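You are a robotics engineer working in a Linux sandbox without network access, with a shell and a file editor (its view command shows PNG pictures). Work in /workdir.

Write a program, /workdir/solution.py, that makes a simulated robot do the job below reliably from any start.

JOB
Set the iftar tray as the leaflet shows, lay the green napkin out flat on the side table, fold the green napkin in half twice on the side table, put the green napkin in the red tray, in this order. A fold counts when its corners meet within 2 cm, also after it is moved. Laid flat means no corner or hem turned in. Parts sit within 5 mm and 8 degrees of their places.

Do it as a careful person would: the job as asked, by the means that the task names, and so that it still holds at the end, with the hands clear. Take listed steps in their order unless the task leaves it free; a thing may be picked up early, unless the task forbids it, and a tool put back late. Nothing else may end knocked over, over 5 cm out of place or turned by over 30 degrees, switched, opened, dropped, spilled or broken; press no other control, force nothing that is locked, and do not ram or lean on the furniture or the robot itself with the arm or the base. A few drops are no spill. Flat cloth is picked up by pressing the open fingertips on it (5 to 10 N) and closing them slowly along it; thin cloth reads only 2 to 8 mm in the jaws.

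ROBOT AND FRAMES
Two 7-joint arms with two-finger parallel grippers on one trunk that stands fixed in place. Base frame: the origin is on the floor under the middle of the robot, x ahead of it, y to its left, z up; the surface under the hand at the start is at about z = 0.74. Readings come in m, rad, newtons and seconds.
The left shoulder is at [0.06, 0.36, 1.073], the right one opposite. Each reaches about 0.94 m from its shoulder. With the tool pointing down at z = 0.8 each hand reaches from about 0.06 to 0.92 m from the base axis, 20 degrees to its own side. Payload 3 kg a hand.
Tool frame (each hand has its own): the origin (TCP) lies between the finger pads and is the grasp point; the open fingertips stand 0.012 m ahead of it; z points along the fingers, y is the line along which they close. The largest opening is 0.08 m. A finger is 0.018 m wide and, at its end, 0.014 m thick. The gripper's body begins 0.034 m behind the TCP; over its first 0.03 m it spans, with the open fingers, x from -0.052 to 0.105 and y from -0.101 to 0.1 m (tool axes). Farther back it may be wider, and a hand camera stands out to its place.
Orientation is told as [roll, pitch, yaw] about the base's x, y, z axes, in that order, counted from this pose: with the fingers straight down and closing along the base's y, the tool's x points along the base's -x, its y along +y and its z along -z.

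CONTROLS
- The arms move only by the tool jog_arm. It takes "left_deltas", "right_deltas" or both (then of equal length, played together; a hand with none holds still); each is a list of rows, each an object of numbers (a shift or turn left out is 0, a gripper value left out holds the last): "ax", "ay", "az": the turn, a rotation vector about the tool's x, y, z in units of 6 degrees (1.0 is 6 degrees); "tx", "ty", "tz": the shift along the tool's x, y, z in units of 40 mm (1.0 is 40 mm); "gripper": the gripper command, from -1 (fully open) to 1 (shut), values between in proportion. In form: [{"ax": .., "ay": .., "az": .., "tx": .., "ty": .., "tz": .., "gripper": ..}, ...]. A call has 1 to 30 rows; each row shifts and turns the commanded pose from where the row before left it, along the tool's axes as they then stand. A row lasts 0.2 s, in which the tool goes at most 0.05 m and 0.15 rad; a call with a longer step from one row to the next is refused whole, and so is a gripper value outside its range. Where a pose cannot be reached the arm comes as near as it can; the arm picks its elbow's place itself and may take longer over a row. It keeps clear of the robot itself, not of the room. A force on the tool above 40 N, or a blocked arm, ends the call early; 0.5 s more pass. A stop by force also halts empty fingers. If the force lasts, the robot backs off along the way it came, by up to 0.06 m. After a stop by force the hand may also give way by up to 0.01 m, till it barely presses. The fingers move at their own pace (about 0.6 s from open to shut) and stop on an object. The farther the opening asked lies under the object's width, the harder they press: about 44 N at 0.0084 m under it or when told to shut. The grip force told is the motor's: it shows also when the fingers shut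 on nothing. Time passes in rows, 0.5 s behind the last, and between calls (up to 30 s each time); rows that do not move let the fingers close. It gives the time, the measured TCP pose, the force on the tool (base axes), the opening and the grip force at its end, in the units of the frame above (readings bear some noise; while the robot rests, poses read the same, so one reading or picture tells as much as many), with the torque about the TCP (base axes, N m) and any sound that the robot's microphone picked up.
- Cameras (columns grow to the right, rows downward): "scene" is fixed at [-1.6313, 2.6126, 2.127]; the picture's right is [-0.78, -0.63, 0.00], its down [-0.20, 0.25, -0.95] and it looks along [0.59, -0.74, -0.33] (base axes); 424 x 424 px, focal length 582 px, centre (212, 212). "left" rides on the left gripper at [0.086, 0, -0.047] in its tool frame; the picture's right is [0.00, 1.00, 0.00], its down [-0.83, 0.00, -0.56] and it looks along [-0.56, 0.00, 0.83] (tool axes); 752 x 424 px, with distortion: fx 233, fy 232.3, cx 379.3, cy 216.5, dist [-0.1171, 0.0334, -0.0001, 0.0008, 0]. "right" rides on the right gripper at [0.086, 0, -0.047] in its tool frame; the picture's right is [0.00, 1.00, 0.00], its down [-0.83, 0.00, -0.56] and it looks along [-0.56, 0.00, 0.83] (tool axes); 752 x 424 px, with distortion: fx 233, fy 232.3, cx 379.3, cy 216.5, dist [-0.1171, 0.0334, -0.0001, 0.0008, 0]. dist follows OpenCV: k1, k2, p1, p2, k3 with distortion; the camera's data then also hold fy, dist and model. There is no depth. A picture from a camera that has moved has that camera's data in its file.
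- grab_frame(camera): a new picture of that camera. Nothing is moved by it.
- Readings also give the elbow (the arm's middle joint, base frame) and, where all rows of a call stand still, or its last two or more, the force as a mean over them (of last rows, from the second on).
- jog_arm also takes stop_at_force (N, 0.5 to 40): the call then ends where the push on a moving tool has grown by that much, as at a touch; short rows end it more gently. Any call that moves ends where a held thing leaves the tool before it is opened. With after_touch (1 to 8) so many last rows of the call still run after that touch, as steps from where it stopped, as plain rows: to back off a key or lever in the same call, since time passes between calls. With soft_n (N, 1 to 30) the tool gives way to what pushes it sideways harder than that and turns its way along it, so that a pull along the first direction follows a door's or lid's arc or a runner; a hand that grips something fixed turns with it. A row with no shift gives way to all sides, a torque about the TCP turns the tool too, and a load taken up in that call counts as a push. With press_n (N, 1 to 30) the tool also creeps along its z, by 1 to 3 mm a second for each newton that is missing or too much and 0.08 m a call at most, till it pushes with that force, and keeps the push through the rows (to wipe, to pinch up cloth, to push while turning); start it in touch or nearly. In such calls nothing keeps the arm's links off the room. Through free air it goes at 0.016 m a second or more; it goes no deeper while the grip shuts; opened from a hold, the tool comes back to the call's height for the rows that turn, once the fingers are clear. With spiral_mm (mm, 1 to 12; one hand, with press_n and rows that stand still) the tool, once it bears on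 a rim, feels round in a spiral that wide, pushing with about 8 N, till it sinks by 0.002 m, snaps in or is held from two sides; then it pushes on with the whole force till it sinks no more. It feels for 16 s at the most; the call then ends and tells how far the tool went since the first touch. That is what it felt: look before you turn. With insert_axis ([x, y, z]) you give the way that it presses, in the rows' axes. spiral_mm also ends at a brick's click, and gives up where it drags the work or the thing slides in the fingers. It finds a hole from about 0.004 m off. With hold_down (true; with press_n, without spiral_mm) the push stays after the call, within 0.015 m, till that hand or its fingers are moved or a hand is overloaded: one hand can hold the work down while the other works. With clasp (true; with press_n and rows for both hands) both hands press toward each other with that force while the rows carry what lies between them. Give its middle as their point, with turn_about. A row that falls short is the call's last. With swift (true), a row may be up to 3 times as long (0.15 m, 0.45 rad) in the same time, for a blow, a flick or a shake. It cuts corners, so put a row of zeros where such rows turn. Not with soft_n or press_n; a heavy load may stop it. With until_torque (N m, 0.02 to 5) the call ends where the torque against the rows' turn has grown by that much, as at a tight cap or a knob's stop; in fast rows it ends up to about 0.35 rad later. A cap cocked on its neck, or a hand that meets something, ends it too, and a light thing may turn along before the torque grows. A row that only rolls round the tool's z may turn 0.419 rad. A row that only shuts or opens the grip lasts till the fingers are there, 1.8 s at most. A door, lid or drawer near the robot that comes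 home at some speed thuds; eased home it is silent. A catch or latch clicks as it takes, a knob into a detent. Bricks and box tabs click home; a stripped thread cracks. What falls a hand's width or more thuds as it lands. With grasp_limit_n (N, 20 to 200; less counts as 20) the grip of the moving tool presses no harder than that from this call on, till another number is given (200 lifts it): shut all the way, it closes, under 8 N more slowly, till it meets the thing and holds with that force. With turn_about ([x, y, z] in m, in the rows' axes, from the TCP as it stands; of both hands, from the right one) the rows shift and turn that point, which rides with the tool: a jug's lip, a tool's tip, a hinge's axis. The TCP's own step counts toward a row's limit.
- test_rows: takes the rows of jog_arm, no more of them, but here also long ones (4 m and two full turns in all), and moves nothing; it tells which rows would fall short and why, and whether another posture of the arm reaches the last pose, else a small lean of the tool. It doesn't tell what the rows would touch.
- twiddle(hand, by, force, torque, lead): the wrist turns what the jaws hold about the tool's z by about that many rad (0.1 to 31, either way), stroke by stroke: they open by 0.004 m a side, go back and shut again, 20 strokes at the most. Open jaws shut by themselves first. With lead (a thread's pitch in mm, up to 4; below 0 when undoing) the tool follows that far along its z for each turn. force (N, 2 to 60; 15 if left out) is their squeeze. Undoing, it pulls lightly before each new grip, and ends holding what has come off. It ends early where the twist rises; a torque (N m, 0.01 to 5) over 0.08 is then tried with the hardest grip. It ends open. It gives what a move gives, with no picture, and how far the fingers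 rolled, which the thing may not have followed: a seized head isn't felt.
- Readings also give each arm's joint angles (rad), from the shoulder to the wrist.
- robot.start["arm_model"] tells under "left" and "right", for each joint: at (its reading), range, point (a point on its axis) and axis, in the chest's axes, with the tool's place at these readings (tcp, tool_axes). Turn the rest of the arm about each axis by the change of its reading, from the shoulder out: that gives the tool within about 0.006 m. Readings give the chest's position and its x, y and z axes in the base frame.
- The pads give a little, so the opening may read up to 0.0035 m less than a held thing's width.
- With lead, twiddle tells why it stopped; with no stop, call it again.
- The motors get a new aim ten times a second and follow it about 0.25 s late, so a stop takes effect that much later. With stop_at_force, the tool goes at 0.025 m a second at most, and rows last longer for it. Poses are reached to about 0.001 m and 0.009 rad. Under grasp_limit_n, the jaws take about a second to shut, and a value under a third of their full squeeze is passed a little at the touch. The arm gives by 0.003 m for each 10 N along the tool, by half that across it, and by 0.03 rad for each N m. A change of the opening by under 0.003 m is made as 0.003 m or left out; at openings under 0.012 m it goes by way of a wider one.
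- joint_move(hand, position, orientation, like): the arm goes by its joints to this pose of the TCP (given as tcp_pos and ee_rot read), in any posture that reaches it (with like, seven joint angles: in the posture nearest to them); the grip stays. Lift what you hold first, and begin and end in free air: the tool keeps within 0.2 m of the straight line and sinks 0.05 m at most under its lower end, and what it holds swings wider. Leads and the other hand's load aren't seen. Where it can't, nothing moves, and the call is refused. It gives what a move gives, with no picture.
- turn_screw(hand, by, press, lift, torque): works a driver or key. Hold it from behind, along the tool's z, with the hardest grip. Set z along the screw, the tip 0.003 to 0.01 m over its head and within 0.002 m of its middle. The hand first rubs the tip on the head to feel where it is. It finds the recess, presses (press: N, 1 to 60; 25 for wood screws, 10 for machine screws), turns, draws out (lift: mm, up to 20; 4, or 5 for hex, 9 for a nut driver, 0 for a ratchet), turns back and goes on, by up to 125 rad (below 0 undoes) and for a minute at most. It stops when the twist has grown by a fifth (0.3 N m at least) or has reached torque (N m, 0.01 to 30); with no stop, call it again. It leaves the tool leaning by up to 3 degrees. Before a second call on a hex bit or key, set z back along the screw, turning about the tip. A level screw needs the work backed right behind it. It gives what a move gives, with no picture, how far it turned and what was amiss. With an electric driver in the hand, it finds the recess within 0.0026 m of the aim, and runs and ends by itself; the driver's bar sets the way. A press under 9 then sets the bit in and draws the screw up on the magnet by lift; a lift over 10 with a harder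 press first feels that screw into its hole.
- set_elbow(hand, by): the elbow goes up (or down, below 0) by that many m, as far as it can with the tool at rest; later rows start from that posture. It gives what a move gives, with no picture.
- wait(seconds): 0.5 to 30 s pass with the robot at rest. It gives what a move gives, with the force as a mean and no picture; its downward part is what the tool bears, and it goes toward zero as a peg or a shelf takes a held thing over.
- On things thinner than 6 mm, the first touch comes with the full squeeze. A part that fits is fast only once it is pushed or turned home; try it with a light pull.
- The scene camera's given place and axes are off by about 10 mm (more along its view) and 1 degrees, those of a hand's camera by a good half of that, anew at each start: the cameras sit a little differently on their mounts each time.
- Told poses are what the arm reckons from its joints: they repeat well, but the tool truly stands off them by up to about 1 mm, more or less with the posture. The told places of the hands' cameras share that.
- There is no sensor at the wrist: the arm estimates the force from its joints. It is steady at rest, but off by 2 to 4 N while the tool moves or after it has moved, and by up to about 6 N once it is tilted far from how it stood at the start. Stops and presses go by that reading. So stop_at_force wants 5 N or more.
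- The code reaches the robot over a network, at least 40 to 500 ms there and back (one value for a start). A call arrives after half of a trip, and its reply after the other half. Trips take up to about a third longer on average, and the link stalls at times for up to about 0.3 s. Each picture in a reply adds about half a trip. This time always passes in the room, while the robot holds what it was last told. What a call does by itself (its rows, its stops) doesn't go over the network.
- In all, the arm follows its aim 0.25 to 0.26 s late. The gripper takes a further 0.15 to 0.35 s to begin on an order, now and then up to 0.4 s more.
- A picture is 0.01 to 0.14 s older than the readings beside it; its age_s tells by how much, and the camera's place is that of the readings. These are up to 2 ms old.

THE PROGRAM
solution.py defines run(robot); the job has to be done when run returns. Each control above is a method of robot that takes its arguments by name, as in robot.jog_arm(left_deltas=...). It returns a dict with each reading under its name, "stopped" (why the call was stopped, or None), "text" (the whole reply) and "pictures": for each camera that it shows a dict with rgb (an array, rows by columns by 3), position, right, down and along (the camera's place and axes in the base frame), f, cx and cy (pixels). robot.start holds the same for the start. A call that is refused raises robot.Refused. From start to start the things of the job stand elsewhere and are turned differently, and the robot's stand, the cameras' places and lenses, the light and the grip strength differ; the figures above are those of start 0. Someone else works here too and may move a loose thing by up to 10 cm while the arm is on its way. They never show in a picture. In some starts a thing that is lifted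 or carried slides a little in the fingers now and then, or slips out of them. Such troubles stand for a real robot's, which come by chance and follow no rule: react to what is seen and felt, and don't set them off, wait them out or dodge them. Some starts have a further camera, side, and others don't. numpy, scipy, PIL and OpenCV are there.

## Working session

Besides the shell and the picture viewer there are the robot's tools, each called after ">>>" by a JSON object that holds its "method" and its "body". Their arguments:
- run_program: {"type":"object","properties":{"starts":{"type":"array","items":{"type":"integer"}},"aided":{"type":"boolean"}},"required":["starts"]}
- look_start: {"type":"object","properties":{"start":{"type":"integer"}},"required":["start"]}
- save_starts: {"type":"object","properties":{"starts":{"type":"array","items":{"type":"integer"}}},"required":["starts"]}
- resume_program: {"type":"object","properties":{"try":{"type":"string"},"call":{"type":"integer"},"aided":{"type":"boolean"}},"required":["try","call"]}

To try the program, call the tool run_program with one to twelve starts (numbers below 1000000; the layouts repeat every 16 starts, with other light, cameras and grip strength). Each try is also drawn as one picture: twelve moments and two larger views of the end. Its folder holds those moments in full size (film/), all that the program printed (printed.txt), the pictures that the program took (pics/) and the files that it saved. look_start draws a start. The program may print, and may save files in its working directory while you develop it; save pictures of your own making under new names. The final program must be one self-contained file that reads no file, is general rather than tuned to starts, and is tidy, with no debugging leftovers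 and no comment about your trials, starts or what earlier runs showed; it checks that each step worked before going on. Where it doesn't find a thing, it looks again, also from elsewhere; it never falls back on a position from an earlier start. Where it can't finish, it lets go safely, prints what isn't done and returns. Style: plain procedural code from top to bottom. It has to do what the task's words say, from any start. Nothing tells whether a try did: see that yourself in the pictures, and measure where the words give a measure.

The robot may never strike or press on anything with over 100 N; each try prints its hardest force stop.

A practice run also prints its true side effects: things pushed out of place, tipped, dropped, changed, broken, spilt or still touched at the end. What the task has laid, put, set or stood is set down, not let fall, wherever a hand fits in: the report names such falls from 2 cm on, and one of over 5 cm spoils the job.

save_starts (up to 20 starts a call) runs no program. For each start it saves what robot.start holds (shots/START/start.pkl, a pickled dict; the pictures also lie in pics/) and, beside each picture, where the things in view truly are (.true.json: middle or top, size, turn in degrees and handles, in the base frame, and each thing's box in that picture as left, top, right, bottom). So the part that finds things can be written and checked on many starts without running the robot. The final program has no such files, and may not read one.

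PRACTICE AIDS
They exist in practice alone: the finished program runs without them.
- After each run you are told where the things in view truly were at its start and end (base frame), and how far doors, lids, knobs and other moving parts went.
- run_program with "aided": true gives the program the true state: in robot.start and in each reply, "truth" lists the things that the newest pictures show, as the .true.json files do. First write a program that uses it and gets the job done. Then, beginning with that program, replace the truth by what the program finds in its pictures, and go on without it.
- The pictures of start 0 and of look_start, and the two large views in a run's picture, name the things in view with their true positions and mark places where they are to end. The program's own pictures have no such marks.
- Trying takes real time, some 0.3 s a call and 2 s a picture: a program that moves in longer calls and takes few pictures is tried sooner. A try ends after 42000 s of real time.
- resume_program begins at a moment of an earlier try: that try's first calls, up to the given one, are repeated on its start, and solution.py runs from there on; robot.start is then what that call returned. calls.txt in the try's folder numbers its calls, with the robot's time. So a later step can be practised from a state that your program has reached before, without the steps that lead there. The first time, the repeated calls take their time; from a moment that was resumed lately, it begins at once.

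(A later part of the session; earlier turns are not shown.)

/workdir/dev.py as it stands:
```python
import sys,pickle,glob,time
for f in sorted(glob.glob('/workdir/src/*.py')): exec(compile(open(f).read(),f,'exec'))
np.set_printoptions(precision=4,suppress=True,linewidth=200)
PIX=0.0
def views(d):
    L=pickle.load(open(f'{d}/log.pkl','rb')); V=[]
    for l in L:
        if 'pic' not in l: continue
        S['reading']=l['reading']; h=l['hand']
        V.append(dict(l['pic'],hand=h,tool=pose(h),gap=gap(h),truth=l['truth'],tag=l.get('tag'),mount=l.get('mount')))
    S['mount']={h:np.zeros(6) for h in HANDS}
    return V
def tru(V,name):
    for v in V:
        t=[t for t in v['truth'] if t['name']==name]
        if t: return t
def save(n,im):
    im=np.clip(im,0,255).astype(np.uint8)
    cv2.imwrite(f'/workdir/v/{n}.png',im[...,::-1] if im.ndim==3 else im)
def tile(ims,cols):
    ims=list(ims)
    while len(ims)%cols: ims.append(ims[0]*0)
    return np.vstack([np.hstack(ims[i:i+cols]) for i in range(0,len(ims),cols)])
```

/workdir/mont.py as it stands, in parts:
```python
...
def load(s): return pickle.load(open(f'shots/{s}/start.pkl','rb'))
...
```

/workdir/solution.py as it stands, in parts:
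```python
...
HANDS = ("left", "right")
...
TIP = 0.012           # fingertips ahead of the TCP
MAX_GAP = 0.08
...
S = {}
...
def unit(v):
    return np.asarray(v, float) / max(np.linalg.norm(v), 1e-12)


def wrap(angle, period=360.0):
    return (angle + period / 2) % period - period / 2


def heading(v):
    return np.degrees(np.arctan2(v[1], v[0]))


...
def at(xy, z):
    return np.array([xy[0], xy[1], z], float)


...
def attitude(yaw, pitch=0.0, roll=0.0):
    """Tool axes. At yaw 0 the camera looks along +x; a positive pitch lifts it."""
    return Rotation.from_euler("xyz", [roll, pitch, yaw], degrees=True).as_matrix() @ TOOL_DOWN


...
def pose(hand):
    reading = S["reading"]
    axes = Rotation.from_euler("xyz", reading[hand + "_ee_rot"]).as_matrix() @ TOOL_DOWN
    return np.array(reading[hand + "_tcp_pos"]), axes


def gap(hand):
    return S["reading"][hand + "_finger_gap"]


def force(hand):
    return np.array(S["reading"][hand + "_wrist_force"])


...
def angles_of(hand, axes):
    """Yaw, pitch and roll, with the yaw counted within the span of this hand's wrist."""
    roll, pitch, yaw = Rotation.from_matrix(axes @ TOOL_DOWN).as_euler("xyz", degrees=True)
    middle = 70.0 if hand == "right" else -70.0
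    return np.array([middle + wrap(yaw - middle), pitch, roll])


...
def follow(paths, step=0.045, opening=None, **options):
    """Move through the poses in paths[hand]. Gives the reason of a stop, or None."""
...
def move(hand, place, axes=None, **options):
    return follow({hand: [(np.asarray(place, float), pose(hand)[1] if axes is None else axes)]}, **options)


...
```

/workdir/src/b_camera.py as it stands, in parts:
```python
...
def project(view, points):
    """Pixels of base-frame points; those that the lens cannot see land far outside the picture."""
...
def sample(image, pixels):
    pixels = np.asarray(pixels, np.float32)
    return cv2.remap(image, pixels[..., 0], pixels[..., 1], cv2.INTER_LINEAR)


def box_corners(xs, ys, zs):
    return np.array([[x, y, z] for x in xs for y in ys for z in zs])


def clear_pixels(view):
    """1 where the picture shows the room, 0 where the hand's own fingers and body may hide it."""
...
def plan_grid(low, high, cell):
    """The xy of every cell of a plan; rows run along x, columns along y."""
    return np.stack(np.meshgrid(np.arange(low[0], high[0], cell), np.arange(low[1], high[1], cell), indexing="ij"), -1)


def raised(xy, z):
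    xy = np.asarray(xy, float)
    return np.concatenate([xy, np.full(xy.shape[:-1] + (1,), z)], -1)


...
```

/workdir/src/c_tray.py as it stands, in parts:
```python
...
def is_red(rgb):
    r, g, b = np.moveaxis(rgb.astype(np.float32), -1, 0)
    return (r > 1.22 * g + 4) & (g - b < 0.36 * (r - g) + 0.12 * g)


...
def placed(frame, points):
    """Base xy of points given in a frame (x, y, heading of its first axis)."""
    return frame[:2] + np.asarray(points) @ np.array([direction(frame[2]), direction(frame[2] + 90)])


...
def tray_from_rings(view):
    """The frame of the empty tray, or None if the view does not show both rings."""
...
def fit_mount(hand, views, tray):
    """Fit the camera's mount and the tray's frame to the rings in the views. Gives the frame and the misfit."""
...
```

```bash
cd /workdir && cat > src/d_room.py <<'E'


# ---------------------------------------------------------------- the leaflet, and room for the hands

LEAFLET_LEAN = np.radians(28)
# The red patches in the leaflet's lower row of panels: across the sheet, and up along it.
LEAFLET_PATCHES = ([(0.116, 0.019), (0.187, 0.019), (0.187, 0.122), (0.116, 0.122)],
                   [(0.028, 0.112), (0.096, 0.104), (0.073, 0.035), (0.006, 0.045)],
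                   [(-0.198, 0.014), (-0.078, 0.014), (-0.078, 0.06), (-0.19, 0.06)],
                   [(-0.078, 0.014), (0.0, 0.014), (0.0, 0.03), (-0.078, 0.03)])
SHOULDER = {"left": np.array([0.06, 0.36, 1.073]), "right": np.array([0.06, -0.36, 1.073])}
CAMERA_IN_TOOL = np.array([0.086, 0.0, -0.047])


def on_leaflet(frame, grid):
    """Base points of sheet points (up, across); the frame lies in the middle of the sheet's foot."""
    xy = placed(frame, np.stack([grid[..., 1], grid[..., 0] * np.sin(LEAFLET_LEAN)], -1))
    return np.concatenate([xy, TABLE_Z + grid[..., :1] * np.cos(LEAFLET_LEAN)], -1)


def find_leaflet(view):
    """The leaflet's frame and how well it matches the view (1 at best)."""
    cell = 0.005
    model = np.zeros((27, 85), np.float32)
    for patch in LEAFLET_PATCHES:
        cv2.fillPoly(model, [np.round((np.array(patch) + [0.21, 0]) / cell).astype(np.int32)], 1)
    rgb = cv2.blur(view["rgb"], (3, 3)).astype(np.float32)
    red = np.where(clear_pixels(view), is_red(rgb) & (rgb[..., 0] > 1.3 * rgb[..., 1]), 0.4).astype(np.float32)
    grid = plan_grid([0, -0.65], [0.134, 0.65], cell)
    best, best_match = None, -1.0
    for x in np.arange(0.52, 0.96, 0.008):
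        for yaw in np.arange(-123.0, -56.0, 3.0):
            frame = np.array([x, view["position"][1], yaw])
            match = cv2.matchTemplate(sample(red, project(view, on_leaflet(frame, grid))), model, cv2.TM_CCOEFF_NORMED)[0]
            if match.max() > best_match:
                best, best_match = np.r_[placed(frame, [grid[0, match.argmax() + 42, 1], 0]), yaw], match.max()
    return best, best_match


def note_leaflet(frame):
    sheet = on_leaflet(frame, plan_grid([0, -0.215], [0.305, 0.216], 0.01)).reshape(-1, 3)
    stand = raised(placed(frame, plan_grid([-0.215, 0], [0.216, 0.2], 0.01).reshape(-1, 2)), TABLE_Z + 0.003)
    S["leaflet"] = frame
    S["obstacles"]["leaflet"] = np.vstack([sheet, stand])


def note_tray(frame):
    cells = plan_grid(-TRAY_HALF, TRAY_HALF + 0.001, 0.005).reshape(-1, 2)
    rim = cells[(np.abs(cells) > TRAY_HALF - 0.006).any(1)]
    S["tray"] = frame
    S["obstacles"]["tray"] = raised(placed(frame, rim), TABLE_Z + 0.016)


def hand_boxes(opening):
    """The hand as boxes (low corner, high corner) in its tool frame; the fingers come first."""
    half = opening / 2
    return np.array([[[-0.009, half, -0.01], [0.009, half + 0.014, TIP]],
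                     [[-0.009, -half - 0.014, -0.01], [0.009, -half, TIP]],
                     [[-0.011, half + 0.003, -0.034], [0.011, half + 0.026, -0.01]],
                     [[-0.011, -half - 0.026, -0.034], [0.011, -half - 0.003, -0.01]],
                     [[-0.052, -0.102, -0.11], [0.04, 0.102, -0.034]],
                     [[0.04, -0.066, -0.11], [0.11, 0.066, -0.034]],
                     [[-0.06, -0.06, -0.3], [0.06, 0.06, -0.11]]])


def clearance(place, axes, opening=MAX_GAP, ignore=()):
    """The least distance of the hand in this pose from the known things, the wall and, fingers aside, the table."""
    boxes = hand_boxes(opening)
    body = place + np.vstack([box_corners(*box.T) for box in boxes[4:]]) @ axes.T
    least = min(0.1, body[:, 2].min() - TABLE_Z, body[:, 1].min() - S["wall"])
    for name, points in S["obstacles"].items():
        near = points[np.abs(points - place).max(1) < 0.33]
        if name not in ignore and len(near):
            local = ((near - place) @ axes)[:, None]
            outside = np.maximum(boxes[:, 0] - local, local - boxes[:, 1])
            least = min(least, (np.linalg.norm(np.maximum(outside, 0), axis=2) + np.minimum(outside.max(2), 0)).min())
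    return least


def reach_margin(hand, place, axes):
    """How far the pose lies inside the arm's reach, in metres; below 0 it is out of reach."""
    arm = place - 0.207 * axes[:, 2] - SHOULDER[hand]
    outward = unit(at(arm, 0) - axes[:, 2] * (at(arm, 0) @ axes[:, 2]))
    length = np.linalg.norm(arm - 0.088 * outward)
    twist = np.degrees(np.arctan2(-outward @ axes[:, 1], -outward @ axes[:, 0]))
    twist = wrap(twist - (45 if hand == "right" else -45))
    return min(0.7 - length, length - 0.23, (148 - abs(twist)) * 0.003)


def viewing_pose(target, yaw, pitch, distance):
    """The pose in which the camera sees target from that distance, well clear of the fingers."""
    axes = attitude(yaw, pitch)
    sight = axes @ np.array([-np.sin(np.radians(42)), 0, np.cos(np.radians(42))])
    return target - distance * sight - axes @ CAMERA_IN_TOOL, axes


def way_is_clear(hand, start, goal, opening=MAX_GAP, ignore=(), margin=0.012):
    first, last = angles_of(hand, start[1]), angles_of(hand, goal[1])
    count = int(max(np.linalg.norm(goal[0] - start[0]) / 0.02, np.abs(last - first).sum() / 10)) + 2
    return all(clearance(start[0] + part * (goal[0] - start[0]), attitude(*(first + part * (last - first))), opening, ignore) > margin
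               for part in np.linspace(0, 1, count)[1:-1])


def route(hand, goal, lowest=0.0, opening=MAX_GAP, ignore=()):
    """Poses that lead to goal: up as far as is needed, across, and down."""
    start = pose(hand)
    for back in (0.0, 0.08):
        for z in np.arange(max(lowest, min(start[0][2], goal[0][2])), 1.06, 0.02):
            path = [(at(p, max(z, p[2])), axes) for p, axes in (start, goal)]
            if back:
                path[1:1] = [(p - [back if p[0] > 0.45 else 0, 0, 0], axes) for p, axes in path]
            if all(way_is_clear(hand, a, b, opening, ignore) for a, b in zip(path, path[1:])):
                return path + [goal]
    return [(at(p, max(1.06, p[2])), axes) for p, axes in (start, goal)] + [goal]


def look_at(hand, target, yaw, pitch=25.0, distance=0.24):
    """A view of target from about the asked side, or None if the hand finds no room for it."""
    for more_yaw in (0, 20, -20, 45, -45):
        for more_pitch, farther in ((0, 0), (0, 0.04), (-15, 0.02), (-15, 0.07), (-30, 0.05), (-30, 0.12), (-40, 0.16)):
            goal = viewing_pose(target, yaw + more_yaw, max(pitch + more_pitch, -20), distance + farther)
            if reach_margin(hand, *goal) > 0 and clearance(*goal) > 0.025:
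                if follow({hand: route(hand, goal)}, opening=MAX_GAP):
                    return None
                return look(hand)
    return None


def bearing(hand, xy):
    return heading(np.asarray(xy)[:2] - SHOULDER[hand][:2])


def park(hand):
    side = 1 if hand == "left" else -1
    y = S["tray"][1] + (0.5 if hand == "left" else -0.3)
    follow({hand: route(hand, (np.array([0.42, y, 1.0]), attitude(-20 * side)))})


def calibrate(hand):
    """Look at the two rings from several sides and fit the camera's mount to them."""
    side = 1 if hand == "right" else -1
    target = at(placed(S["tray"], (BOWL_RING + GLASS_RING) / 2), TRAY_Z)
    views = [look_at(hand, target, bearing(hand, target) + side * yaw, pitch, distance)
             for yaw, pitch, distance in ((-50, 28, 0.25), (0, -5, 0.3), (55, 30, 0.34), (115, 20, 0.25))]
    frame, misfit = fit_mount(hand, [view for view in views if view], S["tray"])
    return frame if misfit < 0.0007 else None


def find_tray(hand):
    """Find the empty tray from above, looking from further places if need be."""
    y = S["tray"][1] if "tray" in S else pose(hand)[0][1] + 0.05
    for x, aside in ((0.5, 0.0), (0.58, 0.1), (0.45, -0.1), (0.5, 0.2)):
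        move(hand, [x, y + aside, 1.05], attitude(0, 20), opening=MAX_GAP)
        frame = tray_from_rings(look(hand))
        if frame is not None:
            note_tray(frame)
            return True
    return False


def locate_leaflet(hand):
    for aside in (0.0, 0.12, -0.12):
        move(hand, [0.53, S["tray"][1] + aside, 1.05], attitude(0, -12))
        frame, match = find_leaflet(look(hand))
        if match > 0.55:
            note_leaflet(frame)
            return True
    return False
E
cat > exp/common.py <<'E'


import pickle, time, builtins, sys, traceback
np.set_printoptions(precision=4,suppress=True,linewidth=200)
cv2.setNumThreads(1)
_f=open('log.txt','w'); _p=open('log.pkl','wb')
def print(*a,**k):
    k.pop('flush',None); builtins.print(*a,**k,file=_f,flush=True)
def tr(name):
    return [t for t in S.get('truth',[]) if t['name']==name]
def _truth(r):
    if r.get('truth'):
        names={t['name'] for t in r['truth']}
        S['truth']=[t for t in S.get('truth',[]) if t['name'] not in names]+r['truth']
def look(hand,tag=''):
    r=S['robot'].grab_frame(camera=hand); _truth(r)
    v=dict(r['pictures'][hand],hand=hand,tool=pose(hand),gap=gap(hand))
    S['npic']=S.get('npic',-1)+1
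    who='/'.join(f.name for f in traceback.extract_stack()[:-1] if f.name in globals() and f.name not in('run','main','_run'))
    pickle.dump(dict(v,rgb=cv2.imencode('.png',v['rgb'])[1],truth=r.get('truth'),tag=tag or who,n=S['npic'],mount={h:m.copy() for h,m in S['mount'].items()},state={k:S[k] for k in ('tray','leaflet','table','board','things') if k in S}),_p); _p.flush()
    print(f"  [pic {S['npic']} {hand} call {S['robot'].n} t {S['reading']['time']} {who}]")
    v['n']=S['npic']
    return v
def rep(h,tag=''):
    r=S['reading']; print(tag,'call',S['robot'].n,'t',r['time'],round(time.time()-S['t0']),r['stopped'],pose(h)[0],angles_of(h,pose(h)[1]).round(1),'F',force(h),'gap',gap(h),r[h+'_finger_force'],flush=True)
def nap():
    n=tr('green napkin')[0]; print('   napkin',n['own_corners'],n['lies_open'],n['top_z']); return np.array(n['own_corners']),np.array(n['centre'])
def keep(name):
    pickle.dump({k:v for k,v in S.items() if k not in('robot','reading','t0','npic')},open(f'{name}.pkl','wb')); print('KEPT',name,'at call',S['robot'].n)
def restore(path):
    S.update(pickle.load(open('/workdir/runs/'+path+'.pkl','rb')))
class Wrap:
    def __init__(s,r): s.r=r; s.n=0
    def __getattr__(s,k):
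        a=getattr(s.r,k)
        if k in('start','Refused'): return a
        def f(**kw):
            s.n+=1; r=a(**kw)
            extra=[l for l in r['text'].split('\n') if not l.startswith(('time','left_','right_','chest','head pan','taken','left joints','right joints'))]
            if extra: print('    !',s.n,k,' | '.join(extra)[:300])
            return r
        return f
_run=globals().get('run')
def run(robot):
    robot=Wrap(robot)
    S.update(robot=robot,reading=robot.start,truth=robot.start.get('truth',[]),t0=time.time(),mount={h:np.zeros(6) for h in HANDS},obstacles={},wall=-1.0)
    try: (globals().get('main') or _run)(robot)
    except Exception: print(traceback.format_exc()); raise
E
python3 - <<'E'
p='/workdir/dev.py'; s=open(p).read()
a=s.index('def views'); b=s.index('def tru')
s=s[:a]+'''def views(d,sel=None):
    if not d.startswith(('runs','/')): d='/workdir/runs/'+d
    f=open(f'{d}/log.pkl','rb'); V=[]
    while True:
        try: v=pickle.load(f)
        except Exception: break
        S['mount']=v['mount']
        if sel is None or (sel(v) if callable(sel) else v['n'] in sel):
            v['rgb']=cv2.imdecode(v['rgb'],1); V.append(v); S.update(v['state'])
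    S.setdefault('obstacles',{}); S.setdefault('wall',-1.0)
    return V
'''+s[b:]
open(p,'w').write(s)
E
cat > sheet.py <<'E'
from dev import *
# sheet.py run cols scale [n n n | a-b]  -> v/a.png
d,cols,sc=sys.argv[1],int(sys.argv[2]),float(sys.argv[3])
sel=[]
for a in sys.argv[4:]: sel+=list(range(int(a.split('-')[0]),int(a.split('-')[-1])+1))
ims=[]
for v in views(d,sel or None):
    im=cv2.resize(v['rgb'][::-1,::-1],None,fx=sc,fy=sc,interpolation=cv2.INTER_AREA)
    cv2.putText(im,f"{v['n']} {v['hand'][0]}",(5,18),0,0.6,(255,255,0),2); ims.append(im)
save('a',tile(ims,cols))
E
cat > build.sh <<'E'
#!/bin/sh
cd /workdir; cat src/*.py exp/common.py exp/$1.py > solution.py; python3 -m py_compile solution.py
E
chmod +x build.sh
cat > exp/e3.py <<'E'
def main(robot):
    move('left',[0.48,pose('left')[0][1]+0.15,1.08],attitude(0,20)); look('left','edge')
    print(find_tray('right'),S['tray'],locate_leaflet('right'),S.get('leaflet'))
    park('left'); look('left','edge')
    f=calibrate('right'); print('cal',f,S['mount']); note_tray(f)
    B=np.array(tr('wooden board')[0]['centre']); G=np.array(tr('tea glass')[0]['centre'])
    look_at('right',B,90,30,0.33)
    look_at('right',B+[0.1,-0.05,0],0,30,0.33)
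    look_at('right',G,60,20,0.26)
    look_at('right',G,-40,20,0.26)
    for n in ('glass cover','steel coaster','date bowl'): look_at('right',np.array(tr(n)[0]['centre']),0,35,0.22)
    park('right')
    f=calibrate('left'); print('cal',f,S['mount'])
    N=np.array(tr('green napkin')[0]['centre'])
    look_at('left',N,-70,30,0.25); look_at('left',N,0,30,0.25)
    T=tr('red tray')[0]; L=tr('iftar tray leaflet')[0]
    print('true',T['centre'],T['yaw'],placed(np.r_[L['centre'][:2],L['yaw']],[0,-0.096]),L['yaw'])
    keep('s')
E
./build.sh e3
```

```text
(no output)
```

>>> {"method": "run_program", "body": {"starts": [0,1,2,3,4,6,7,8,9,10,11,14], "aided": true}}

```text
start 0: the program ran to its end; ended at 69 s after 43 calls; force stops 0; side effects: none; picture: runs/005_start0/film.png
truly, at the start (base frame, m): red tray middle [0.552, -0.247, 0.748], turned -87.0 degrees; steel coaster middle [0.555, -0.552, 0.758], turned -90.0 degrees; tea glass middle [0.762, -0.505, 0.766], turned -89.0 degrees; glass cover middle [0.661, -0.447, 0.766], turned -91.0 degrees; date bowl middle [0.495, -0.474, 0.762], turned -90.0 degrees; date middle [0.35, -0.45, 0.749], turned 60.0 degrees; date middle [0.393, -0.556, 0.759], turned -13.0 degrees; date middle [0.491, -0.623, 0.749], turned 180.0 degrees; green napkin middle [0.619, 0.002, 0.754], its own corners [[0.577, -0.013, 0.741], [0.538, 0.052, 0.742], [0.603, 0.085, 0.746], [0.677, -0.109, 0.741]], 32% lying open; side table top [0.725, -0.265, 0.74], turned -90.0 degrees; red tray top [0.498, -0.249, 0.744], turned -87.0 degrees; wooden board middle [0.53, -0.51, 0.745], turned -90.0 degrees; iftar tray leaflet middle [0.872, -0.259, 0.873], turned -86.0 degrees
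truly, at the end (base frame, m): red tray middle [0.552, -0.247, 0.748], turned -87.0 degrees; steel coaster middle [0.555, -0.552, 0.758], turned -90.0 degrees; tea glass middle [0.762, -0.505, 0.766], turned -89.0 degrees; glass cover middle [0.661, -0.447, 0.766], turned -91.0 degrees; date bowl middle [0.495, -0.474, 0.762], turned -90.0 degrees; date middle [0.35, -0.45, 0.749], turned 60.0 degrees; date middle [0.393, -0.556, 0.759], turned -13.0 degrees; date middle [0.491, -0.623, 0.749], turned 180.0 degrees; green napkin middle [0.619, 0.002, 0.754], its own corners [[0.577, -0.013, 0.741], [0.538, 0.052, 0.742], [0.603, 0.085, 0.746], [0.677, -0.109, 0.741]], 32% lying open; side table top [0.725, -0.265, 0.74], turned -90.0 degrees; red tray top [0.498, -0.249, 0.744], turned -87.0 degrees; wooden board middle [0.53, -0.51, 0.745], turned -90.0 degrees; iftar tray leaflet middle [0.872, -0.259, 0.873], turned -86.0 degrees; layer cake middle [0.685, 0.154, 0.525], turned -86.0 degrees; layer cake middle [0.755, 0.154, 0.525], turned -95.0 degrees; platter middle [0.755, 0.12, 0.516], turned -90.0 degrees

start 1: the program ran to its end; ended at 68 s after 41 calls; force stops 0; side effects: none; picture: runs/005_start1/film.png
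truly, at the start (base frame, m): red tray middle [0.529, -0.245, 0.748], turned -99.0 degrees; steel coaster middle [0.523, -0.606, 0.755], turned 19.0 degrees; tea glass middle [0.67, -0.584, 0.794], turned -171.0 degrees; glass cover middle [0.64, -0.466, 0.766], turned -90.0 degrees; date bowl middle [0.539, -0.449, 0.762], turned 81.0 degrees; date middle [0.387, -0.608, 0.753], turned 82.0 degrees; date middle [0.45, -0.442, 0.759], turned 133.0 degrees; date middle [0.412, -0.56, 0.759], turned 8.0 degrees; green napkin middle [0.53, -0.015, 0.754], its own corners [[0.491, -0.026, 0.741], [0.456, 0.033, 0.757], [0.534, 0.103, 0.77], [0.599, -0.123, 0.741]], 36% lying open; side table top [0.725, -0.265, 0.74], turned -90.0 degrees; red tray top [0.475, -0.237, 0.744], turned -99.0 degrees; wooden board middle [0.53, -0.51, 0.745], turned -90.0 degrees; iftar tray leaflet middle [0.834, -0.257, 0.873], turned -86.0 degrees
truly, at the end (base frame, m): red tray middle [0.529, -0.245, 0.748], turned -99.0 degrees; steel coaster middle [0.523, -0.606, 0.755], turned 19.0 degrees; tea glass middle [0.67, -0.584, 0.794], turned -171.0 degrees; glass cover middle [0.64, -0.466, 0.766], turned -90.0 degrees; date bowl middle [0.539, -0.449, 0.762], turned 81.0 degrees; date middle [0.387, -0.608, 0.753], turned 82.0 degrees; date middle [0.45, -0.442, 0.759], turned 133.0 degrees; date middle [0.412, -0.56, 0.759], turned 8.0 degrees; green napkin middle [0.53, -0.015, 0.754], its own corners [[0.491, -0.026, 0.741], [0.456, 0.033, 0.757], [0.534, 0.103, 0.77], [0.599, -0.123, 0.741]], 36% lying open; side table top [0.725, -0.265, 0.74], turned -90.0 degrees; red tray top [0.475, -0.237, 0.744], turned -99.0 degrees; wooden board middle [0.53, -0.51, 0.745], turned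 -90.0 degrees; iftar tray leaflet middle [0.834, -0.257, 0.873], turned -86.0 degrees

start 2: the program ran to its end; ended at 77 s after 41 calls; force stops 0; side effects: none; picture: runs/005_start2/film.png
truly, at the start (base frame, m): red tray middle [0.491, -0.283, 0.748], turned 102.0 degrees; steel coaster middle [0.521, -0.588, 0.758], turned -90.0 degrees; tea glass middle [0.643, -0.659, 0.784], turned -54.0 degrees; glass cover middle [0.606, -0.502, 0.766], turned -90.0 degrees; date bowl middle [0.461, -0.51, 0.762], turned -90.0 degrees; date middle [0.361, -0.479, 0.759], turned -97.0 degrees; date middle [0.315, -0.603, 0.749], turned 70.0 degrees; date middle [0.44, -0.61, 0.759], turned -28.0 degrees; green napkin middle [0.574, -0.048, 0.755], its own corners [[0.54, -0.073, 0.741], [0.521, -0.008, 0.787], [0.532, 0.018, 0.747], [0.651, -0.141, 0.741]], 30% lying open; side table top [0.675, -0.315, 0.74], turned -90.0 degrees; red tray top [0.544, -0.272, 0.744], turned 102.0 degrees; wooden board middle [0.496, -0.546, 0.745], turned -90.0 degrees; iftar tray leaflet middle [0.812, -0.317, 0.873], turned -97.0 degrees
truly, at the end (base frame, m): red tray middle [0.491, -0.283, 0.748], turned 102.0 degrees; steel coaster middle [0.521, -0.588, 0.758], turned -90.0 degrees; tea glass middle [0.643, -0.659, 0.784], turned -54.0 degrees; glass cover middle [0.606, -0.502, 0.766], turned -90.0 degrees; date bowl middle [0.461, -0.51, 0.762], turned -90.0 degrees; date middle [0.361, -0.479, 0.759], turned -97.0 degrees; date middle [0.315, -0.603, 0.749], turned 70.0 degrees; date middle [0.44, -0.61, 0.759], turned -28.0 degrees; green napkin middle [0.574, -0.048, 0.755], its own corners [[0.54, -0.073, 0.741], [0.521, -0.008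, 0.787], [0.532, 0.018, 0.747], [0.651, -0.141, 0.741]], 30% lying open; side table top [0.675, -0.315, 0.74], turned -90.0 degrees; red tray top [0.544, -0.272, 0.744], turned 102.0 degrees; wooden board middle [0.496, -0.546, 0.745], turned -90.0 degrees; iftar tray leaflet middle [0.812, -0.317, 0.873], turned -97.0 degrees

start 3: the program ran to its end; ended at 66 s after 43 calls; force stops 0; side effects: none; picture: runs/005_start3/film.png
truly, at the start (base frame, m): red tray middle [0.422, -0.032, 0.748], turned 81.0 degrees; steel coaster middle [0.473, -0.321, 0.758], turned -86.0 degrees; tea glass middle [0.585, -0.429, 0.784], turned 171.0 degrees; glass cover middle [0.567, -0.225, 0.766], turned -114.0 degrees; date bowl middle [0.366, -0.252, 0.762], turned -86.0 degrees; date middle [0.482, -0.234, 0.759], turned -19.0 degrees; green napkin middle [0.476, 0.158, 0.759], its own corners [[0.447, 0.129, 0.741], [0.393, 0.172, 0.756], [0.443, 0.205, 0.754], [0.563, 0.099, 0.743]], 27% lying open; side table top [0.625, -0.065, 0.74], turned -90.0 degrees; red tray top [0.476, -0.041, 0.744], turned 81.0 degrees; iftar tray leaflet middle [0.801, -0.1, 0.873], turned -79.0 degrees; wooden board middle [0.446, -0.281, 0.745], turned -86.0 degrees
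truly, at the end (base frame, m): red tray middle [0.422, -0.032, 0.748], turned 81.0 degrees; steel coaster middle [0.473, -0.321, 0.758], turned -86.0 degrees; tea glass middle [0.585, -0.429, 0.784], turned 171.0 degrees; glass cover middle [0.567, -0.225, 0.766], turned -114.0 degrees; date bowl middle [0.366, -0.252, 0.762], turned -86.0 degrees; date middle [0.265, -0.238, 0.749], turned -84.0 degrees; date middle [0.482, -0.234, 0.759], turned -19.0 degrees; date middle [0.272, -0.334, 0.749], turned -85.0 degrees; green napkin middle [0.476, 0.158, 0.759], its own corners [[0.447, 0.129, 0.741], [0.393, 0.172, 0.756], [0.443, 0.205, 0.754], [0.563, 0.099, 0.743]], 27% lying open; side table top [0.625, -0.065, 0.74], turned -90.0 degrees; red tray top [0.476, -0.041, 0.744], turned 81.0 degrees; wooden board middle [0.446, -0.281, 0.745], turned -86.0 degrees; iftar tray leaflet middle [0.801, -0.1, 0.873], turned -79.0 degrees

start 4: the program ran to its end; ended at 78 s after 43 calls; force stops 0; side effects: none; picture: runs/005_start4/film.png
truly, at the start (base frame, m): red tray middle [0.424, -0.219, 0.748], turned -97.0 degrees; steel coaster middle [0.376, -0.582, 0.758], turned 56.0 degrees; tea glass middle [0.663, -0.561, 0.767], turned -85.0 degrees; glass cover middle [0.543, -0.46, 0.766], turned -90.0 degrees; date bowl middle [0.398, -0.469, 0.762], turned -90.0 degrees; date middle [0.294, -0.461, 0.759], turned -115.0 degrees; date middle [0.449, -0.606, 0.749], turned 149.0 degrees; date middle [0.479, -0.473, 0.759], turned 92.0 degrees; green napkin middle [0.398, 0.035, 0.757], its own corners [[0.36, 0.022, 0.741], [0.319, 0.079, 0.743], [0.37, 0.103, 0.759], [0.468, -0.062, 0.741]], 31% lying open; side table top [0.625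, -0.265, 0.74], turned -90.0 degrees; red tray top [0.369, -0.213, 0.744], turned -97.0 degrees; wooden board middle [0.433, -0.504, 0.745], turned -90.0 degrees; iftar tray leaflet middle [0.768, -0.273, 0.873], turned -100.0 degrees
truly, at the end (base frame, m): red tray middle [0.424, -0.219, 0.748], turned -97.0 degrees; steel coaster middle [0.376, -0.582, 0.758], turned 56.0 degrees; tea glass middle [0.663, -0.561, 0.767], turned -85.0 degrees; glass cover middle [0.543, -0.46, 0.766], turned -90.0 degrees; date bowl middle [0.398, -0.469, 0.762], turned -90.0 degrees; date middle [0.294, -0.461, 0.759], turned -115.0 degrees; date middle [0.449, -0.606, 0.749], turned 149.0 degrees; date middle [0.479, -0.473, 0.759], turned 92.0 degrees; green napkin middle [0.398, 0.035, 0.757], its own corners [[0.36, 0.022, 0.741], [0.319, 0.079, 0.743], [0.37, 0.103, 0.759], [0.468, -0.062, 0.741]], 31% lying open; side table top [0.625, -0.265, 0.74], turned -90.0 degrees; red tray top [0.369, -0.213, 0.744], turned -97.0 degrees; wooden board middle [0.433, -0.504, 0.745], turned -90.0 degrees

start 6: the program ran to its end; ended at 72 s after 43 calls; force stops 0; side effects: none; picture: runs/005_start6/film.png
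truly, at the start (base frame, m): red tray middle [0.49, -0.126, 0.748], turned 171.0 degrees; steel coaster middle [0.455, -0.452, 0.758], turned -90.0 degrees; tea glass middle [0.549, -0.493, 0.794], turned 101.0 degrees; glass cover middle [0.557, -0.357, 0.766], turned -63.0 degrees; date bowl middle [0.284, -0.314, 0.76], turned 87.0 degrees; date middle [0.379, -0.453, 0.759], turned -9.0 degrees; date middle [0.36, -0.513, 0.749], turned -130.0 degrees; date middle [0.284, -0.423, 0.759], turned 14.0 degrees; green napkin middle [0.407, 0.13, 0.757], its own corners [[0.372, 0.108, 0.741], [0.372, 0.176, 0.786], [0.378, 0.209, 0.741], [0.488, 0.058, 0.741]], 29% lying open; side table top [0.625, -0.165, 0.74], turned -90.0 degrees; red tray top [0.498, -0.071, 0.744], turned 171.0 degrees; iftar tray leaflet middle [0.794, -0.206, 0.873], turned -84.0 degrees; wooden board middle [0.43, -0.41, 0.745], turned -90.0 degrees
truly, at the end (base frame, m): red tray middle [0.49, -0.126, 0.748], turned 171.0 degrees; steel coaster middle [0.455, -0.452, 0.758], turned -90.0 degrees; tea glass middle [0.549, -0.493, 0.794], turned 101.0 degrees; glass cover middle [0.557, -0.357, 0.766], turned -63.0 degrees; date bowl middle [0.284, -0.314, 0.76], turned 87.0 degrees; date middle [0.379, -0.453, 0.759], turned -9.0 degrees; date middle [0.36, -0.513, 0.749], turned -130.0 degrees; date middle [0.284, -0.423, 0.759], turned 14.0 degrees; green napkin middle [0.407, 0.13, 0.757], its own corners [[0.372, 0.108, 0.741], [0.372, 0.176, 0.786], [0.378, 0.209, 0.741], [0.488, 0.058, 0.741]], 29% lying open; side table top [0.625, -0.165, 0.74], turned -90.0 degrees; red tray top [0.498, -0.071, 0.744], turned 171.0 degrees; wooden board middle [0.43, -0.41, 0.745],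 turned -90.0 degrees

start 7: the program ran to its end; ended at 65 s after 41 calls; force stops 0; side effects: none; picture: runs/005_start7/film.png
truly, at the start (base frame, m): red tray middle [0.411, -0.118, 0.748], turned 91.0 degrees; steel coaster middle [0.45, -0.431, 0.758], turned -92.0 degrees; tea glass middle [0.535, -0.434, 0.794], turned -92.0 degrees; glass cover middle [0.589, -0.327, 0.763], turned -159.0 degrees; date bowl middle [0.426, -0.34, 0.762], turned 2.0 degrees; date middle [0.342, -0.369, 0.759], turned -143.0 degrees; date middle [0.386, -0.431, 0.759], turned 66.0 degrees; date middle [0.286, -0.462, 0.759], turned 92.0 degrees; green napkin middle [0.437, 0.11, 0.756], its own corners [[0.399, 0.092, 0.741], [0.369, 0.162, 0.743], [0.489, 0.255, 0.741], [0.49, 0.006, 0.747]], 36% lying open; side table top [0.625, -0.165, 0.74], turned -90.0 degrees; red tray top [0.466, -0.117, 0.744], turned 91.0 degrees; wooden board middle [0.426, -0.388, 0.745], turned -92.0 degrees; iftar tray leaflet middle [0.802, -0.202, 0.873], turned -109.0 degrees
truly, at the end (base frame, m): red tray middle [0.411, -0.118, 0.748], turned 91.0 degrees; steel coaster middle [0.45, -0.431, 0.758], turned -92.0 degrees; tea glass middle [0.535, -0.434, 0.794], turned -92.0 degrees; glass cover middle [0.589, -0.327, 0.763], turned -159.0 degrees; date bowl middle [0.426, -0.34, 0.762], turned 2.0 degrees; date middle [0.342, -0.369, 0.759], turned -143.0 degrees; date middle [0.386, -0.431, 0.759], turned 66.0 degrees; date middle [0.286, -0.462, 0.759], turned 92.0 degrees; green napkin middle [0.437, 0.11, 0.756], its own corners [[0.399, 0.092, 0.741], [0.369, 0.162, 0.743], [0.489, 0.255, 0.741], [0.49, 0.006, 0.747]], 36% lying open; side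 table top [0.625, -0.165, 0.74], turned -90.0 degrees; red tray top [0.466, -0.117, 0.744], turned 91.0 degrees; wooden board middle [0.426, -0.388, 0.745], turned -92.0 degrees

start 8: the program ran to its end; ended at 76 s after 43 calls; force stops 0; side effects: none; picture: runs/005_start8/film.png
truly, at the start (base frame, m): red tray middle [0.537, -0.228, 0.748], turned 118.0 degrees; steel coaster middle [0.549, -0.602, 0.756], turned 141.0 degrees; tea glass middle [0.761, -0.572, 0.767], turned -96.0 degrees; glass cover middle [0.635, -0.462, 0.766], turned -88.0 degrees; date bowl middle [0.533, -0.478, 0.762], turned 122.0 degrees; date middle [0.435, -0.446, 0.759], turned 55.0 degrees; date middle [0.349, -0.554, 0.749], turned 52.0 degrees; date middle [0.444, -0.562, 0.759], turned 6.0 degrees; green napkin middle [0.525, -0.003, 0.755], its own corners [[0.494, -0.027, 0.741], [0.475, 0.029, 0.78], [0.474, 0.06, 0.745], [0.62, -0.059, 0.759]], 29% lying open; side table top [0.725, -0.265, 0.74], turned -90.0 degrees; red tray top [0.586, -0.202, 0.744], turned 118.0 degrees; wooden board middle [0.526, -0.51, 0.745], turned -88.0 degrees; iftar tray leaflet middle [0.901, -0.309, 0.873], turned -94.0 degrees
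truly, at the end (base frame, m): red tray middle [0.537, -0.228, 0.748], turned 118.0 degrees; steel coaster middle [0.549, -0.602, 0.756], turned 141.0 degrees; tea glass middle [0.761, -0.572, 0.767], turned -96.0 degrees; glass cover middle [0.635, -0.462, 0.766], turned -88.0 degrees; date bowl middle [0.533, -0.478, 0.762], turned 122.0 degrees; date middle [0.435, -0.446, 0.759], turned 55.0 degrees; date middle [0.349, -0.554, 0.749], turned 52.0 degrees; date middle [0.444, -0.562, 0.759], turned 6.0 degrees; green napkin middle [0.525, -0.003, 0.755], its own corners [[0.494, -0.027, 0.741], [0.475, 0.029, 0.78], [0.474, 0.06, 0.745], [0.62, -0.059, 0.759]], 29% lying open; side table top [0.725, -0.265, 0.74], turned -90.0 degrees; red tray top [0.586, -0.202, 0.744], turned 118.0 degrees; wooden board middle [0.526, -0.51, 0.745], turned -88.0 degrees

start 9: the program ran to its end; ended at 68 s after 43 calls; force stops 0; side effects: none; picture: runs/005_start9/film.png
truly, at the start (base frame, m): red tray middle [0.464, 0.047, 0.748], turned -85.0 degrees; steel coaster middle [0.437, -0.306, 0.755], turned 102.0 degrees; tea glass middle [0.65, -0.343, 0.767], turned 63.0 degrees; glass cover middle [0.593, -0.177, 0.763], turned 58.0 degrees; date bowl middle [0.325, -0.202, 0.762], turned 91.0 degrees; date middle [0.484, -0.164, 0.759], turned -14.0 degrees; date middle [0.285, -0.126, 0.759], turned 85.0 degrees; date middle [0.296, -0.326, 0.749], turned -22.0 degrees; green napkin middle [0.424, 0.277, 0.756], its own corners [[0.399, 0.246, 0.741], [0.338, 0.263, 0.75], [0.368, 0.312, 0.744], [0.532, 0.223, 0.741]], 30% lying open; side table top [0.625, 0.035, 0.74], turned -90.0 degrees; red tray top [0.409, 0.043, 0.744],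 turned -85.0 degrees; wooden board middle [0.43, -0.21, 0.745], turned -90.0 degrees; iftar tray leaflet middle [0.795, -0.025, 0.873], turned -88.0 degrees
truly, at the end (base frame, m): red tray middle [0.464, 0.047, 0.748], turned -85.0 degrees; steel coaster middle [0.437, -0.306, 0.755], turned 102.0 degrees; tea glass middle [0.65, -0.343, 0.767], turned 63.0 degrees; glass cover middle [0.593, -0.177, 0.763], turned 58.0 degrees; date bowl middle [0.325, -0.202, 0.762], turned 91.0 degrees; date middle [0.484, -0.164, 0.759], turned -14.0 degrees; date middle [0.285, -0.126, 0.759], turned 85.0 degrees; date middle [0.296, -0.326, 0.749], turned -22.0 degrees; green napkin middle [0.424, 0.277, 0.756], its own corners [[0.399, 0.246, 0.741], [0.338, 0.263, 0.75], [0.368, 0.312, 0.744], [0.532, 0.223, 0.741]], 30% lying open; side table top [0.625, 0.035, 0.74], turned -90.0 degrees; red tray top [0.409, 0.043, 0.744], turned -85.0 degrees; wooden board middle [0.43, -0.21, 0.745], turned -90.0 degrees

start 10: the program ran to its end; ended at 72 s after 43 calls; force stops 0; side effects: none; picture: runs/005_start10/film.png
truly, at the start (base frame, m): red tray middle [0.423, -0.036, 0.748], turned -91.0 degrees; steel coaster middle [0.408, -0.377, 0.758], turned -175.0 degrees; tea glass middle [0.661, -0.382, 0.766], turned -92.0 degrees; glass cover middle [0.599, -0.25, 0.762], turned 20.0 degrees; date bowl middle [0.398, -0.269, 0.762], turned -92.0 degrees; date middle [0.275, -0.247, 0.754], turned -30.0 degrees; date middle [0.325, -0.249, 0.759], turned -90.0 degrees; date middle [0.338, -0.371, 0.759], turned 86.0 degrees; green napkin middle [0.501, 0.245, 0.754], its own corners [[0.468, 0.23, 0.741], [0.425, 0.294, 0.745],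 [0.479, 0.314, 0.747], [0.551, 0.131, 0.741]], 32% lying open; side table top [0.625, -0.065, 0.74], turned -90.0 degrees; red tray top [0.368, -0.035, 0.744], turned -91.0 degrees; wooden board middle [0.432, -0.306, 0.745], turned -92.0 degrees; iftar tray leaflet middle [0.806, -0.076, 0.873], turned -82.0 degrees
truly, at the end (base frame, m): red tray middle [0.423, -0.036, 0.748], turned -91.0 degrees; steel coaster middle [0.408, -0.377, 0.758], turned -175.0 degrees; tea glass middle [0.661, -0.382, 0.766], turned -92.0 degrees; glass cover middle [0.599, -0.25, 0.762], turned 20.0 degrees; date bowl middle [0.398, -0.269, 0.762], turned -92.0 degrees; date middle [0.275, -0.247, 0.754], turned -30.0 degrees; date middle [0.325, -0.249, 0.759], turned -90.0 degrees; date middle [0.338, -0.371, 0.759], turned 86.0 degrees; green napkin middle [0.501, 0.245, 0.754], its own corners [[0.468, 0.23, 0.741], [0.425, 0.294, 0.745], [0.479, 0.314, 0.747], [0.551, 0.131, 0.741]], 32% lying open; side table top [0.625, -0.065, 0.74], turned -90.0 degrees; red tray top [0.368, -0.035, 0.744], turned -91.0 degrees; wooden board middle [0.432, -0.306, 0.745], turned -92.0 degrees; iftar tray leaflet middle [0.806, -0.076, 0.873], turned -82.0 degrees

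start 11: the program ran to its end; ended at 66 s after 43 calls; force stops 0; side effects: none; picture: runs/005_start11/film.png
truly, at the start (base frame, m): red tray middle [0.448, -0.175, 0.748], turned -76.0 degrees; steel coaster middle [0.458, -0.521, 0.758], turned 47.0 degrees; tea glass middle [0.664, -0.573, 0.767], turned -109.0 degrees; glass cover middle [0.54, -0.416, 0.766], turned -90.0 degrees; date bowl middle [0.395, -0.424, 0.762], turned -90.0 degrees; date middle [0.317, -0.574, 0.749], turned 21.0 degrees; date middle [0.468, -0.438, 0.759], turned -91.0 degrees; date middle [0.37, -0.564, 0.749], turned -49.0 degrees; green napkin middle [0.503, 0.018, 0.756], its own corners [[0.466, -0.006, 0.741], [0.437, 0.068, 0.748], [0.461, 0.075, 0.761], [0.6, -0.071, 0.746]], 33% lying open; side table top [0.625, -0.215, 0.74], turned -90.0 degrees; red tray top [0.395, -0.189, 0.744], turned -76.0 degrees; wooden board middle [0.43, -0.46, 0.745], turned -90.0 degrees; iftar tray leaflet middle [0.788, -0.217, 0.873], turned -87.0 degrees
truly, at the end (base frame, m): red tray middle [0.448, -0.175, 0.748], turned -76.0 degrees; steel coaster middle [0.458, -0.521, 0.758], turned 47.0 degrees; tea glass middle [0.664, -0.573, 0.767], turned -109.0 degrees; glass cover middle [0.54, -0.416, 0.766], turned -90.0 degrees; date bowl middle [0.395, -0.424, 0.762], turned -90.0 degrees; date middle [0.317, -0.574, 0.749], turned 21.0 degrees; date middle [0.468, -0.438, 0.759], turned -91.0 degrees; date middle [0.37, -0.564, 0.749], turned -49.0 degrees; green napkin middle [0.503, 0.018, 0.756], its own corners [[0.466, -0.006, 0.741], [0.437, 0.068, 0.748], [0.461, 0.075, 0.761], [0.6, -0.071, 0.746]], 33% lying open; side table top [0.625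, -0.215, 0.74], turned -90.0 degrees; red tray top [0.395, -0.189, 0.744], turned -76.0 degrees; wooden board middle [0.43, -0.46, 0.745], turned -90.0 degrees; iftar tray leaflet middle [0.788, -0.217, 0.873], turned -87.0 degrees

start 14: the program ran to its end; ended at 72 s after 41 calls; force stops 0; side effects: none; picture: runs/005_start14/film.png
truly, at the start (base frame, m): red tray middle [0.447, -0.12, 0.748], turned 80.0 degrees; steel coaster middle [0.417, -0.474, 0.758], turned 15.0 degrees; tea glass middle [0.58, -0.568, 0.767], turned -167.0 degrees; glass cover middle [0.542, -0.32, 0.766], turned -70.0 degrees; date bowl middle [0.443, -0.34, 0.762], turned -87.0 degrees; date middle [0.339, -0.339, 0.759], turned -17.0 degrees; date middle [0.344, -0.387, 0.759], turned 45.0 degrees; green napkin middle [0.476, 0.08, 0.754], its own corners [[0.442, 0.048, 0.741], [0.401, 0.113, 0.741], [0.484, 0.233, 0.741], [0.555, -0.013, 0.741]], 37% lying open; side table top [0.625, -0.165, 0.74], turned -90.0 degrees; red tray top [0.501, -0.129, 0.744], turned 80.0 degrees; iftar tray leaflet middle [0.763, -0.214, 0.873], turned -88.0 degrees; wooden board middle [0.429, -0.398, 0.745], turned -93.0 degrees
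truly, at the end (base frame, m): red tray middle [0.447, -0.12, 0.748], turned 80.0 degrees; steel coaster middle [0.417, -0.474, 0.758], turned 15.0 degrees; tea glass middle [0.58, -0.568, 0.767], turned -167.0 degrees; glass cover middle [0.542, -0.32, 0.766], turned -70.0 degrees; date bowl middle [0.443, -0.34, 0.762], turned -87.0 degrees; date middle [0.339, -0.339, 0.759], turned -17.0 degrees; date middle [0.344, -0.387, 0.759], turned 45.0 degrees; date middle [0.283, -0.368, 0.759], turned -149.0 degrees; green napkin middle [0.476, 0.08, 0.754], its own corners [[0.442, 0.048, 0.741], [0.401, 0.113, 0.741], [0.484, 0.233, 0.741], [0.555, -0.013, 0.741]], 37% lying open; side table top [0.625, -0.165, 0.74], turned -90.0 degrees; red tray top [0.501, -0.129, 0.744], turned 80.0 degrees; wooden board middle [0.429, -0.398, 0.745], turned -93.0 degrees; iftar tray leaflet middle [0.763, -0.214, 0.873], turned -88.0 degrees
```

```bash
cd /workdir; for d in runs/005_*; do echo $d $(stat -c %y $d/solution.py | cut -c12-19) $(stat -c %y $d/log.txt | cut -c12-19); grep -v '\[pic' $d/log.txt | sed "s/{'left.*//"; done; df -h . | tail -1
```

```text
runs/005_start0 13:40:17 13:43:27
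True [  0.5607  -0.2552 -86.8628] True [  0.7861  -0.2752 -84.    ]
cal [  0.554   -0.2497 -86.8209] 
cal [  0.5528  -0.2472 -87.2404] 
true [0.552, -0.247, 0.748] -87.0 [ 0.7762 -0.2657] -86.0
KEPT s at call 43
runs/005_start1 13:41:01 13:44:02
True [  0.5279  -0.246  -99.663 ] True [  0.737   -0.2652 -87.    ]
cal [  0.5298  -0.246  -98.999 ] 
cal [  0.5311  -0.2447 -99.3326] 
true [0.529, -0.245, 0.748] -99.0 [ 0.7382 -0.2637] -86.0
KEPT s at call 41
runs/005_start10 13:41:04 13:44:16
True [  0.4192  -0.0352 -90.5476] True [  0.7046  -0.0894 -81.    ]
cal [  0.4243  -0.0345 -91.0712] 
cal [  0.4242  -0.0364 -90.5445] 
true [0.423, -0.036, 0.748] -91.0 [ 0.7109 -0.0894] -82.0
KEPT s at call 43
runs/005_start11 13:40:18 13:43:25
True [  0.4464  -0.1609 -75.6424] True [  0.6906  -0.21   -87.    ]
cal [  0.4495  -0.1746 -75.6673] 
cal [  0.4495  -0.176  -75.3939] 
true [0.448, -0.175, 0.748] -76.0 [ 0.6921 -0.222 ] -87.0
KEPT s at call 43
runs/005_start14 13:41:05 13:44:15
True [ 0.444  -0.1127 81.4372] True [  0.6692  -0.2146 -87.    ]
cal [ 0.4449 -0.1188 80.5828] 
cal [ 0.4454 -0.1186 80.6014] 
true [0.447, -0.12, 0.748] 80.0 [ 0.6671 -0.2174] -88.0
KEPT s at call 41
runs/005_start2 13:41:05 13:44:18
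True [  0.4876  -0.2893 102.1494] True [  0.7094  -0.315  -96.    ]
cal [  0.4905  -0.2845 102.0183] 
cal [  0.4888  -0.2831 102.1599] 
true [0.491, -0.283, 0.748] 102.0 [ 0.7167 -0.3053] -97.0
KEPT s at call 41
runs/005_start3 13:40:17 13:43:18
True [ 0.4216 -0.0335 81.0584] True [  0.7013  -0.1169 -81.    ]
cal [ 0.4202 -0.0322 81.2046] 
cal [ 0.4213 -0.0321 81.1591] 
true [0.422, -0.032, 0.748] 81.0 [ 0.7068 -0.1183] -79.0
KEPT s at call 43
runs/005_start4 13:40:59 13:44:19
True [  0.4233  -0.2172 -96.6989] True [  0.6737  -0.2566 -99.    ]
cal [  0.4244  -0.2189 -96.6857] 
cal [  0.4239  -0.2201 -96.6796] 
true [0.424, -0.219, 0.748] -97.0 [ 0.6735 -0.2563] -100.0
KEPT s at call 43
runs/005_start6 13:40:18 13:43:32
True [  0.4852  -0.1227 171.0677] True [  0.6894  -0.2113 -84.    ]
cal [  0.4902  -0.1262 171.3088] 
    ! 36 jog_arm left hand out of reach, approached as far as the arm can: row 14 (row 14: the arm would meet the other arm; short by 0.011 m and 0.087 rad)
    ! 38 jog_arm left hand out of reach, approached as far as the arm can: row 2 (row 2: the arm would meet the other arm; short by 0.006 m and 0.07 rad)
cal [  0.4902  -0.1265 171.6727] 
true [0.49, -0.126, 0.748] 171.0 [ 0.6985 -0.216 ] -84.0
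KEPT s at call 43
runs/005_start7 13:41:05 13:44:03
True [ 0.4055 -0.1224 91.5366] True [   0.711    -0.1739 -108.    ]
cal [ 0.4103 -0.1176 91.5344] 
cal [ 0.4096 -0.1178 91.0564] 
true [0.411, -0.118, 0.748] 91.0 [ 0.7112 -0.1707] -109.0
KEPT s at call 41
runs/005_start8 13:40:18 13:43:43
True [  0.5444  -0.2252 117.5108] True [  0.8162  -0.2994 -96.    ]
cal [  0.5371  -0.2288 117.6813] 
cal [  0.5361  -0.2281 118.1161] 
true [0.537, -0.228, 0.748] 118.0 [ 0.8052 -0.3023] -94.0
KEPT s at call 43
runs/005_start9 13:40:18 13:43:28
True [  0.4625   0.0447 -85.4726] True [  0.6999  -0.0295 -87.    ]
cal [  0.4639   0.048  -85.6399] 
cal [  0.4641   0.0465 -84.5   ] 
true [0.464, 0.047, 0.748] -85.0 [ 0.6991 -0.0284] -88.0
KEPT s at call 43
/dev/vda        252G  1.8G   80G   3% /
```

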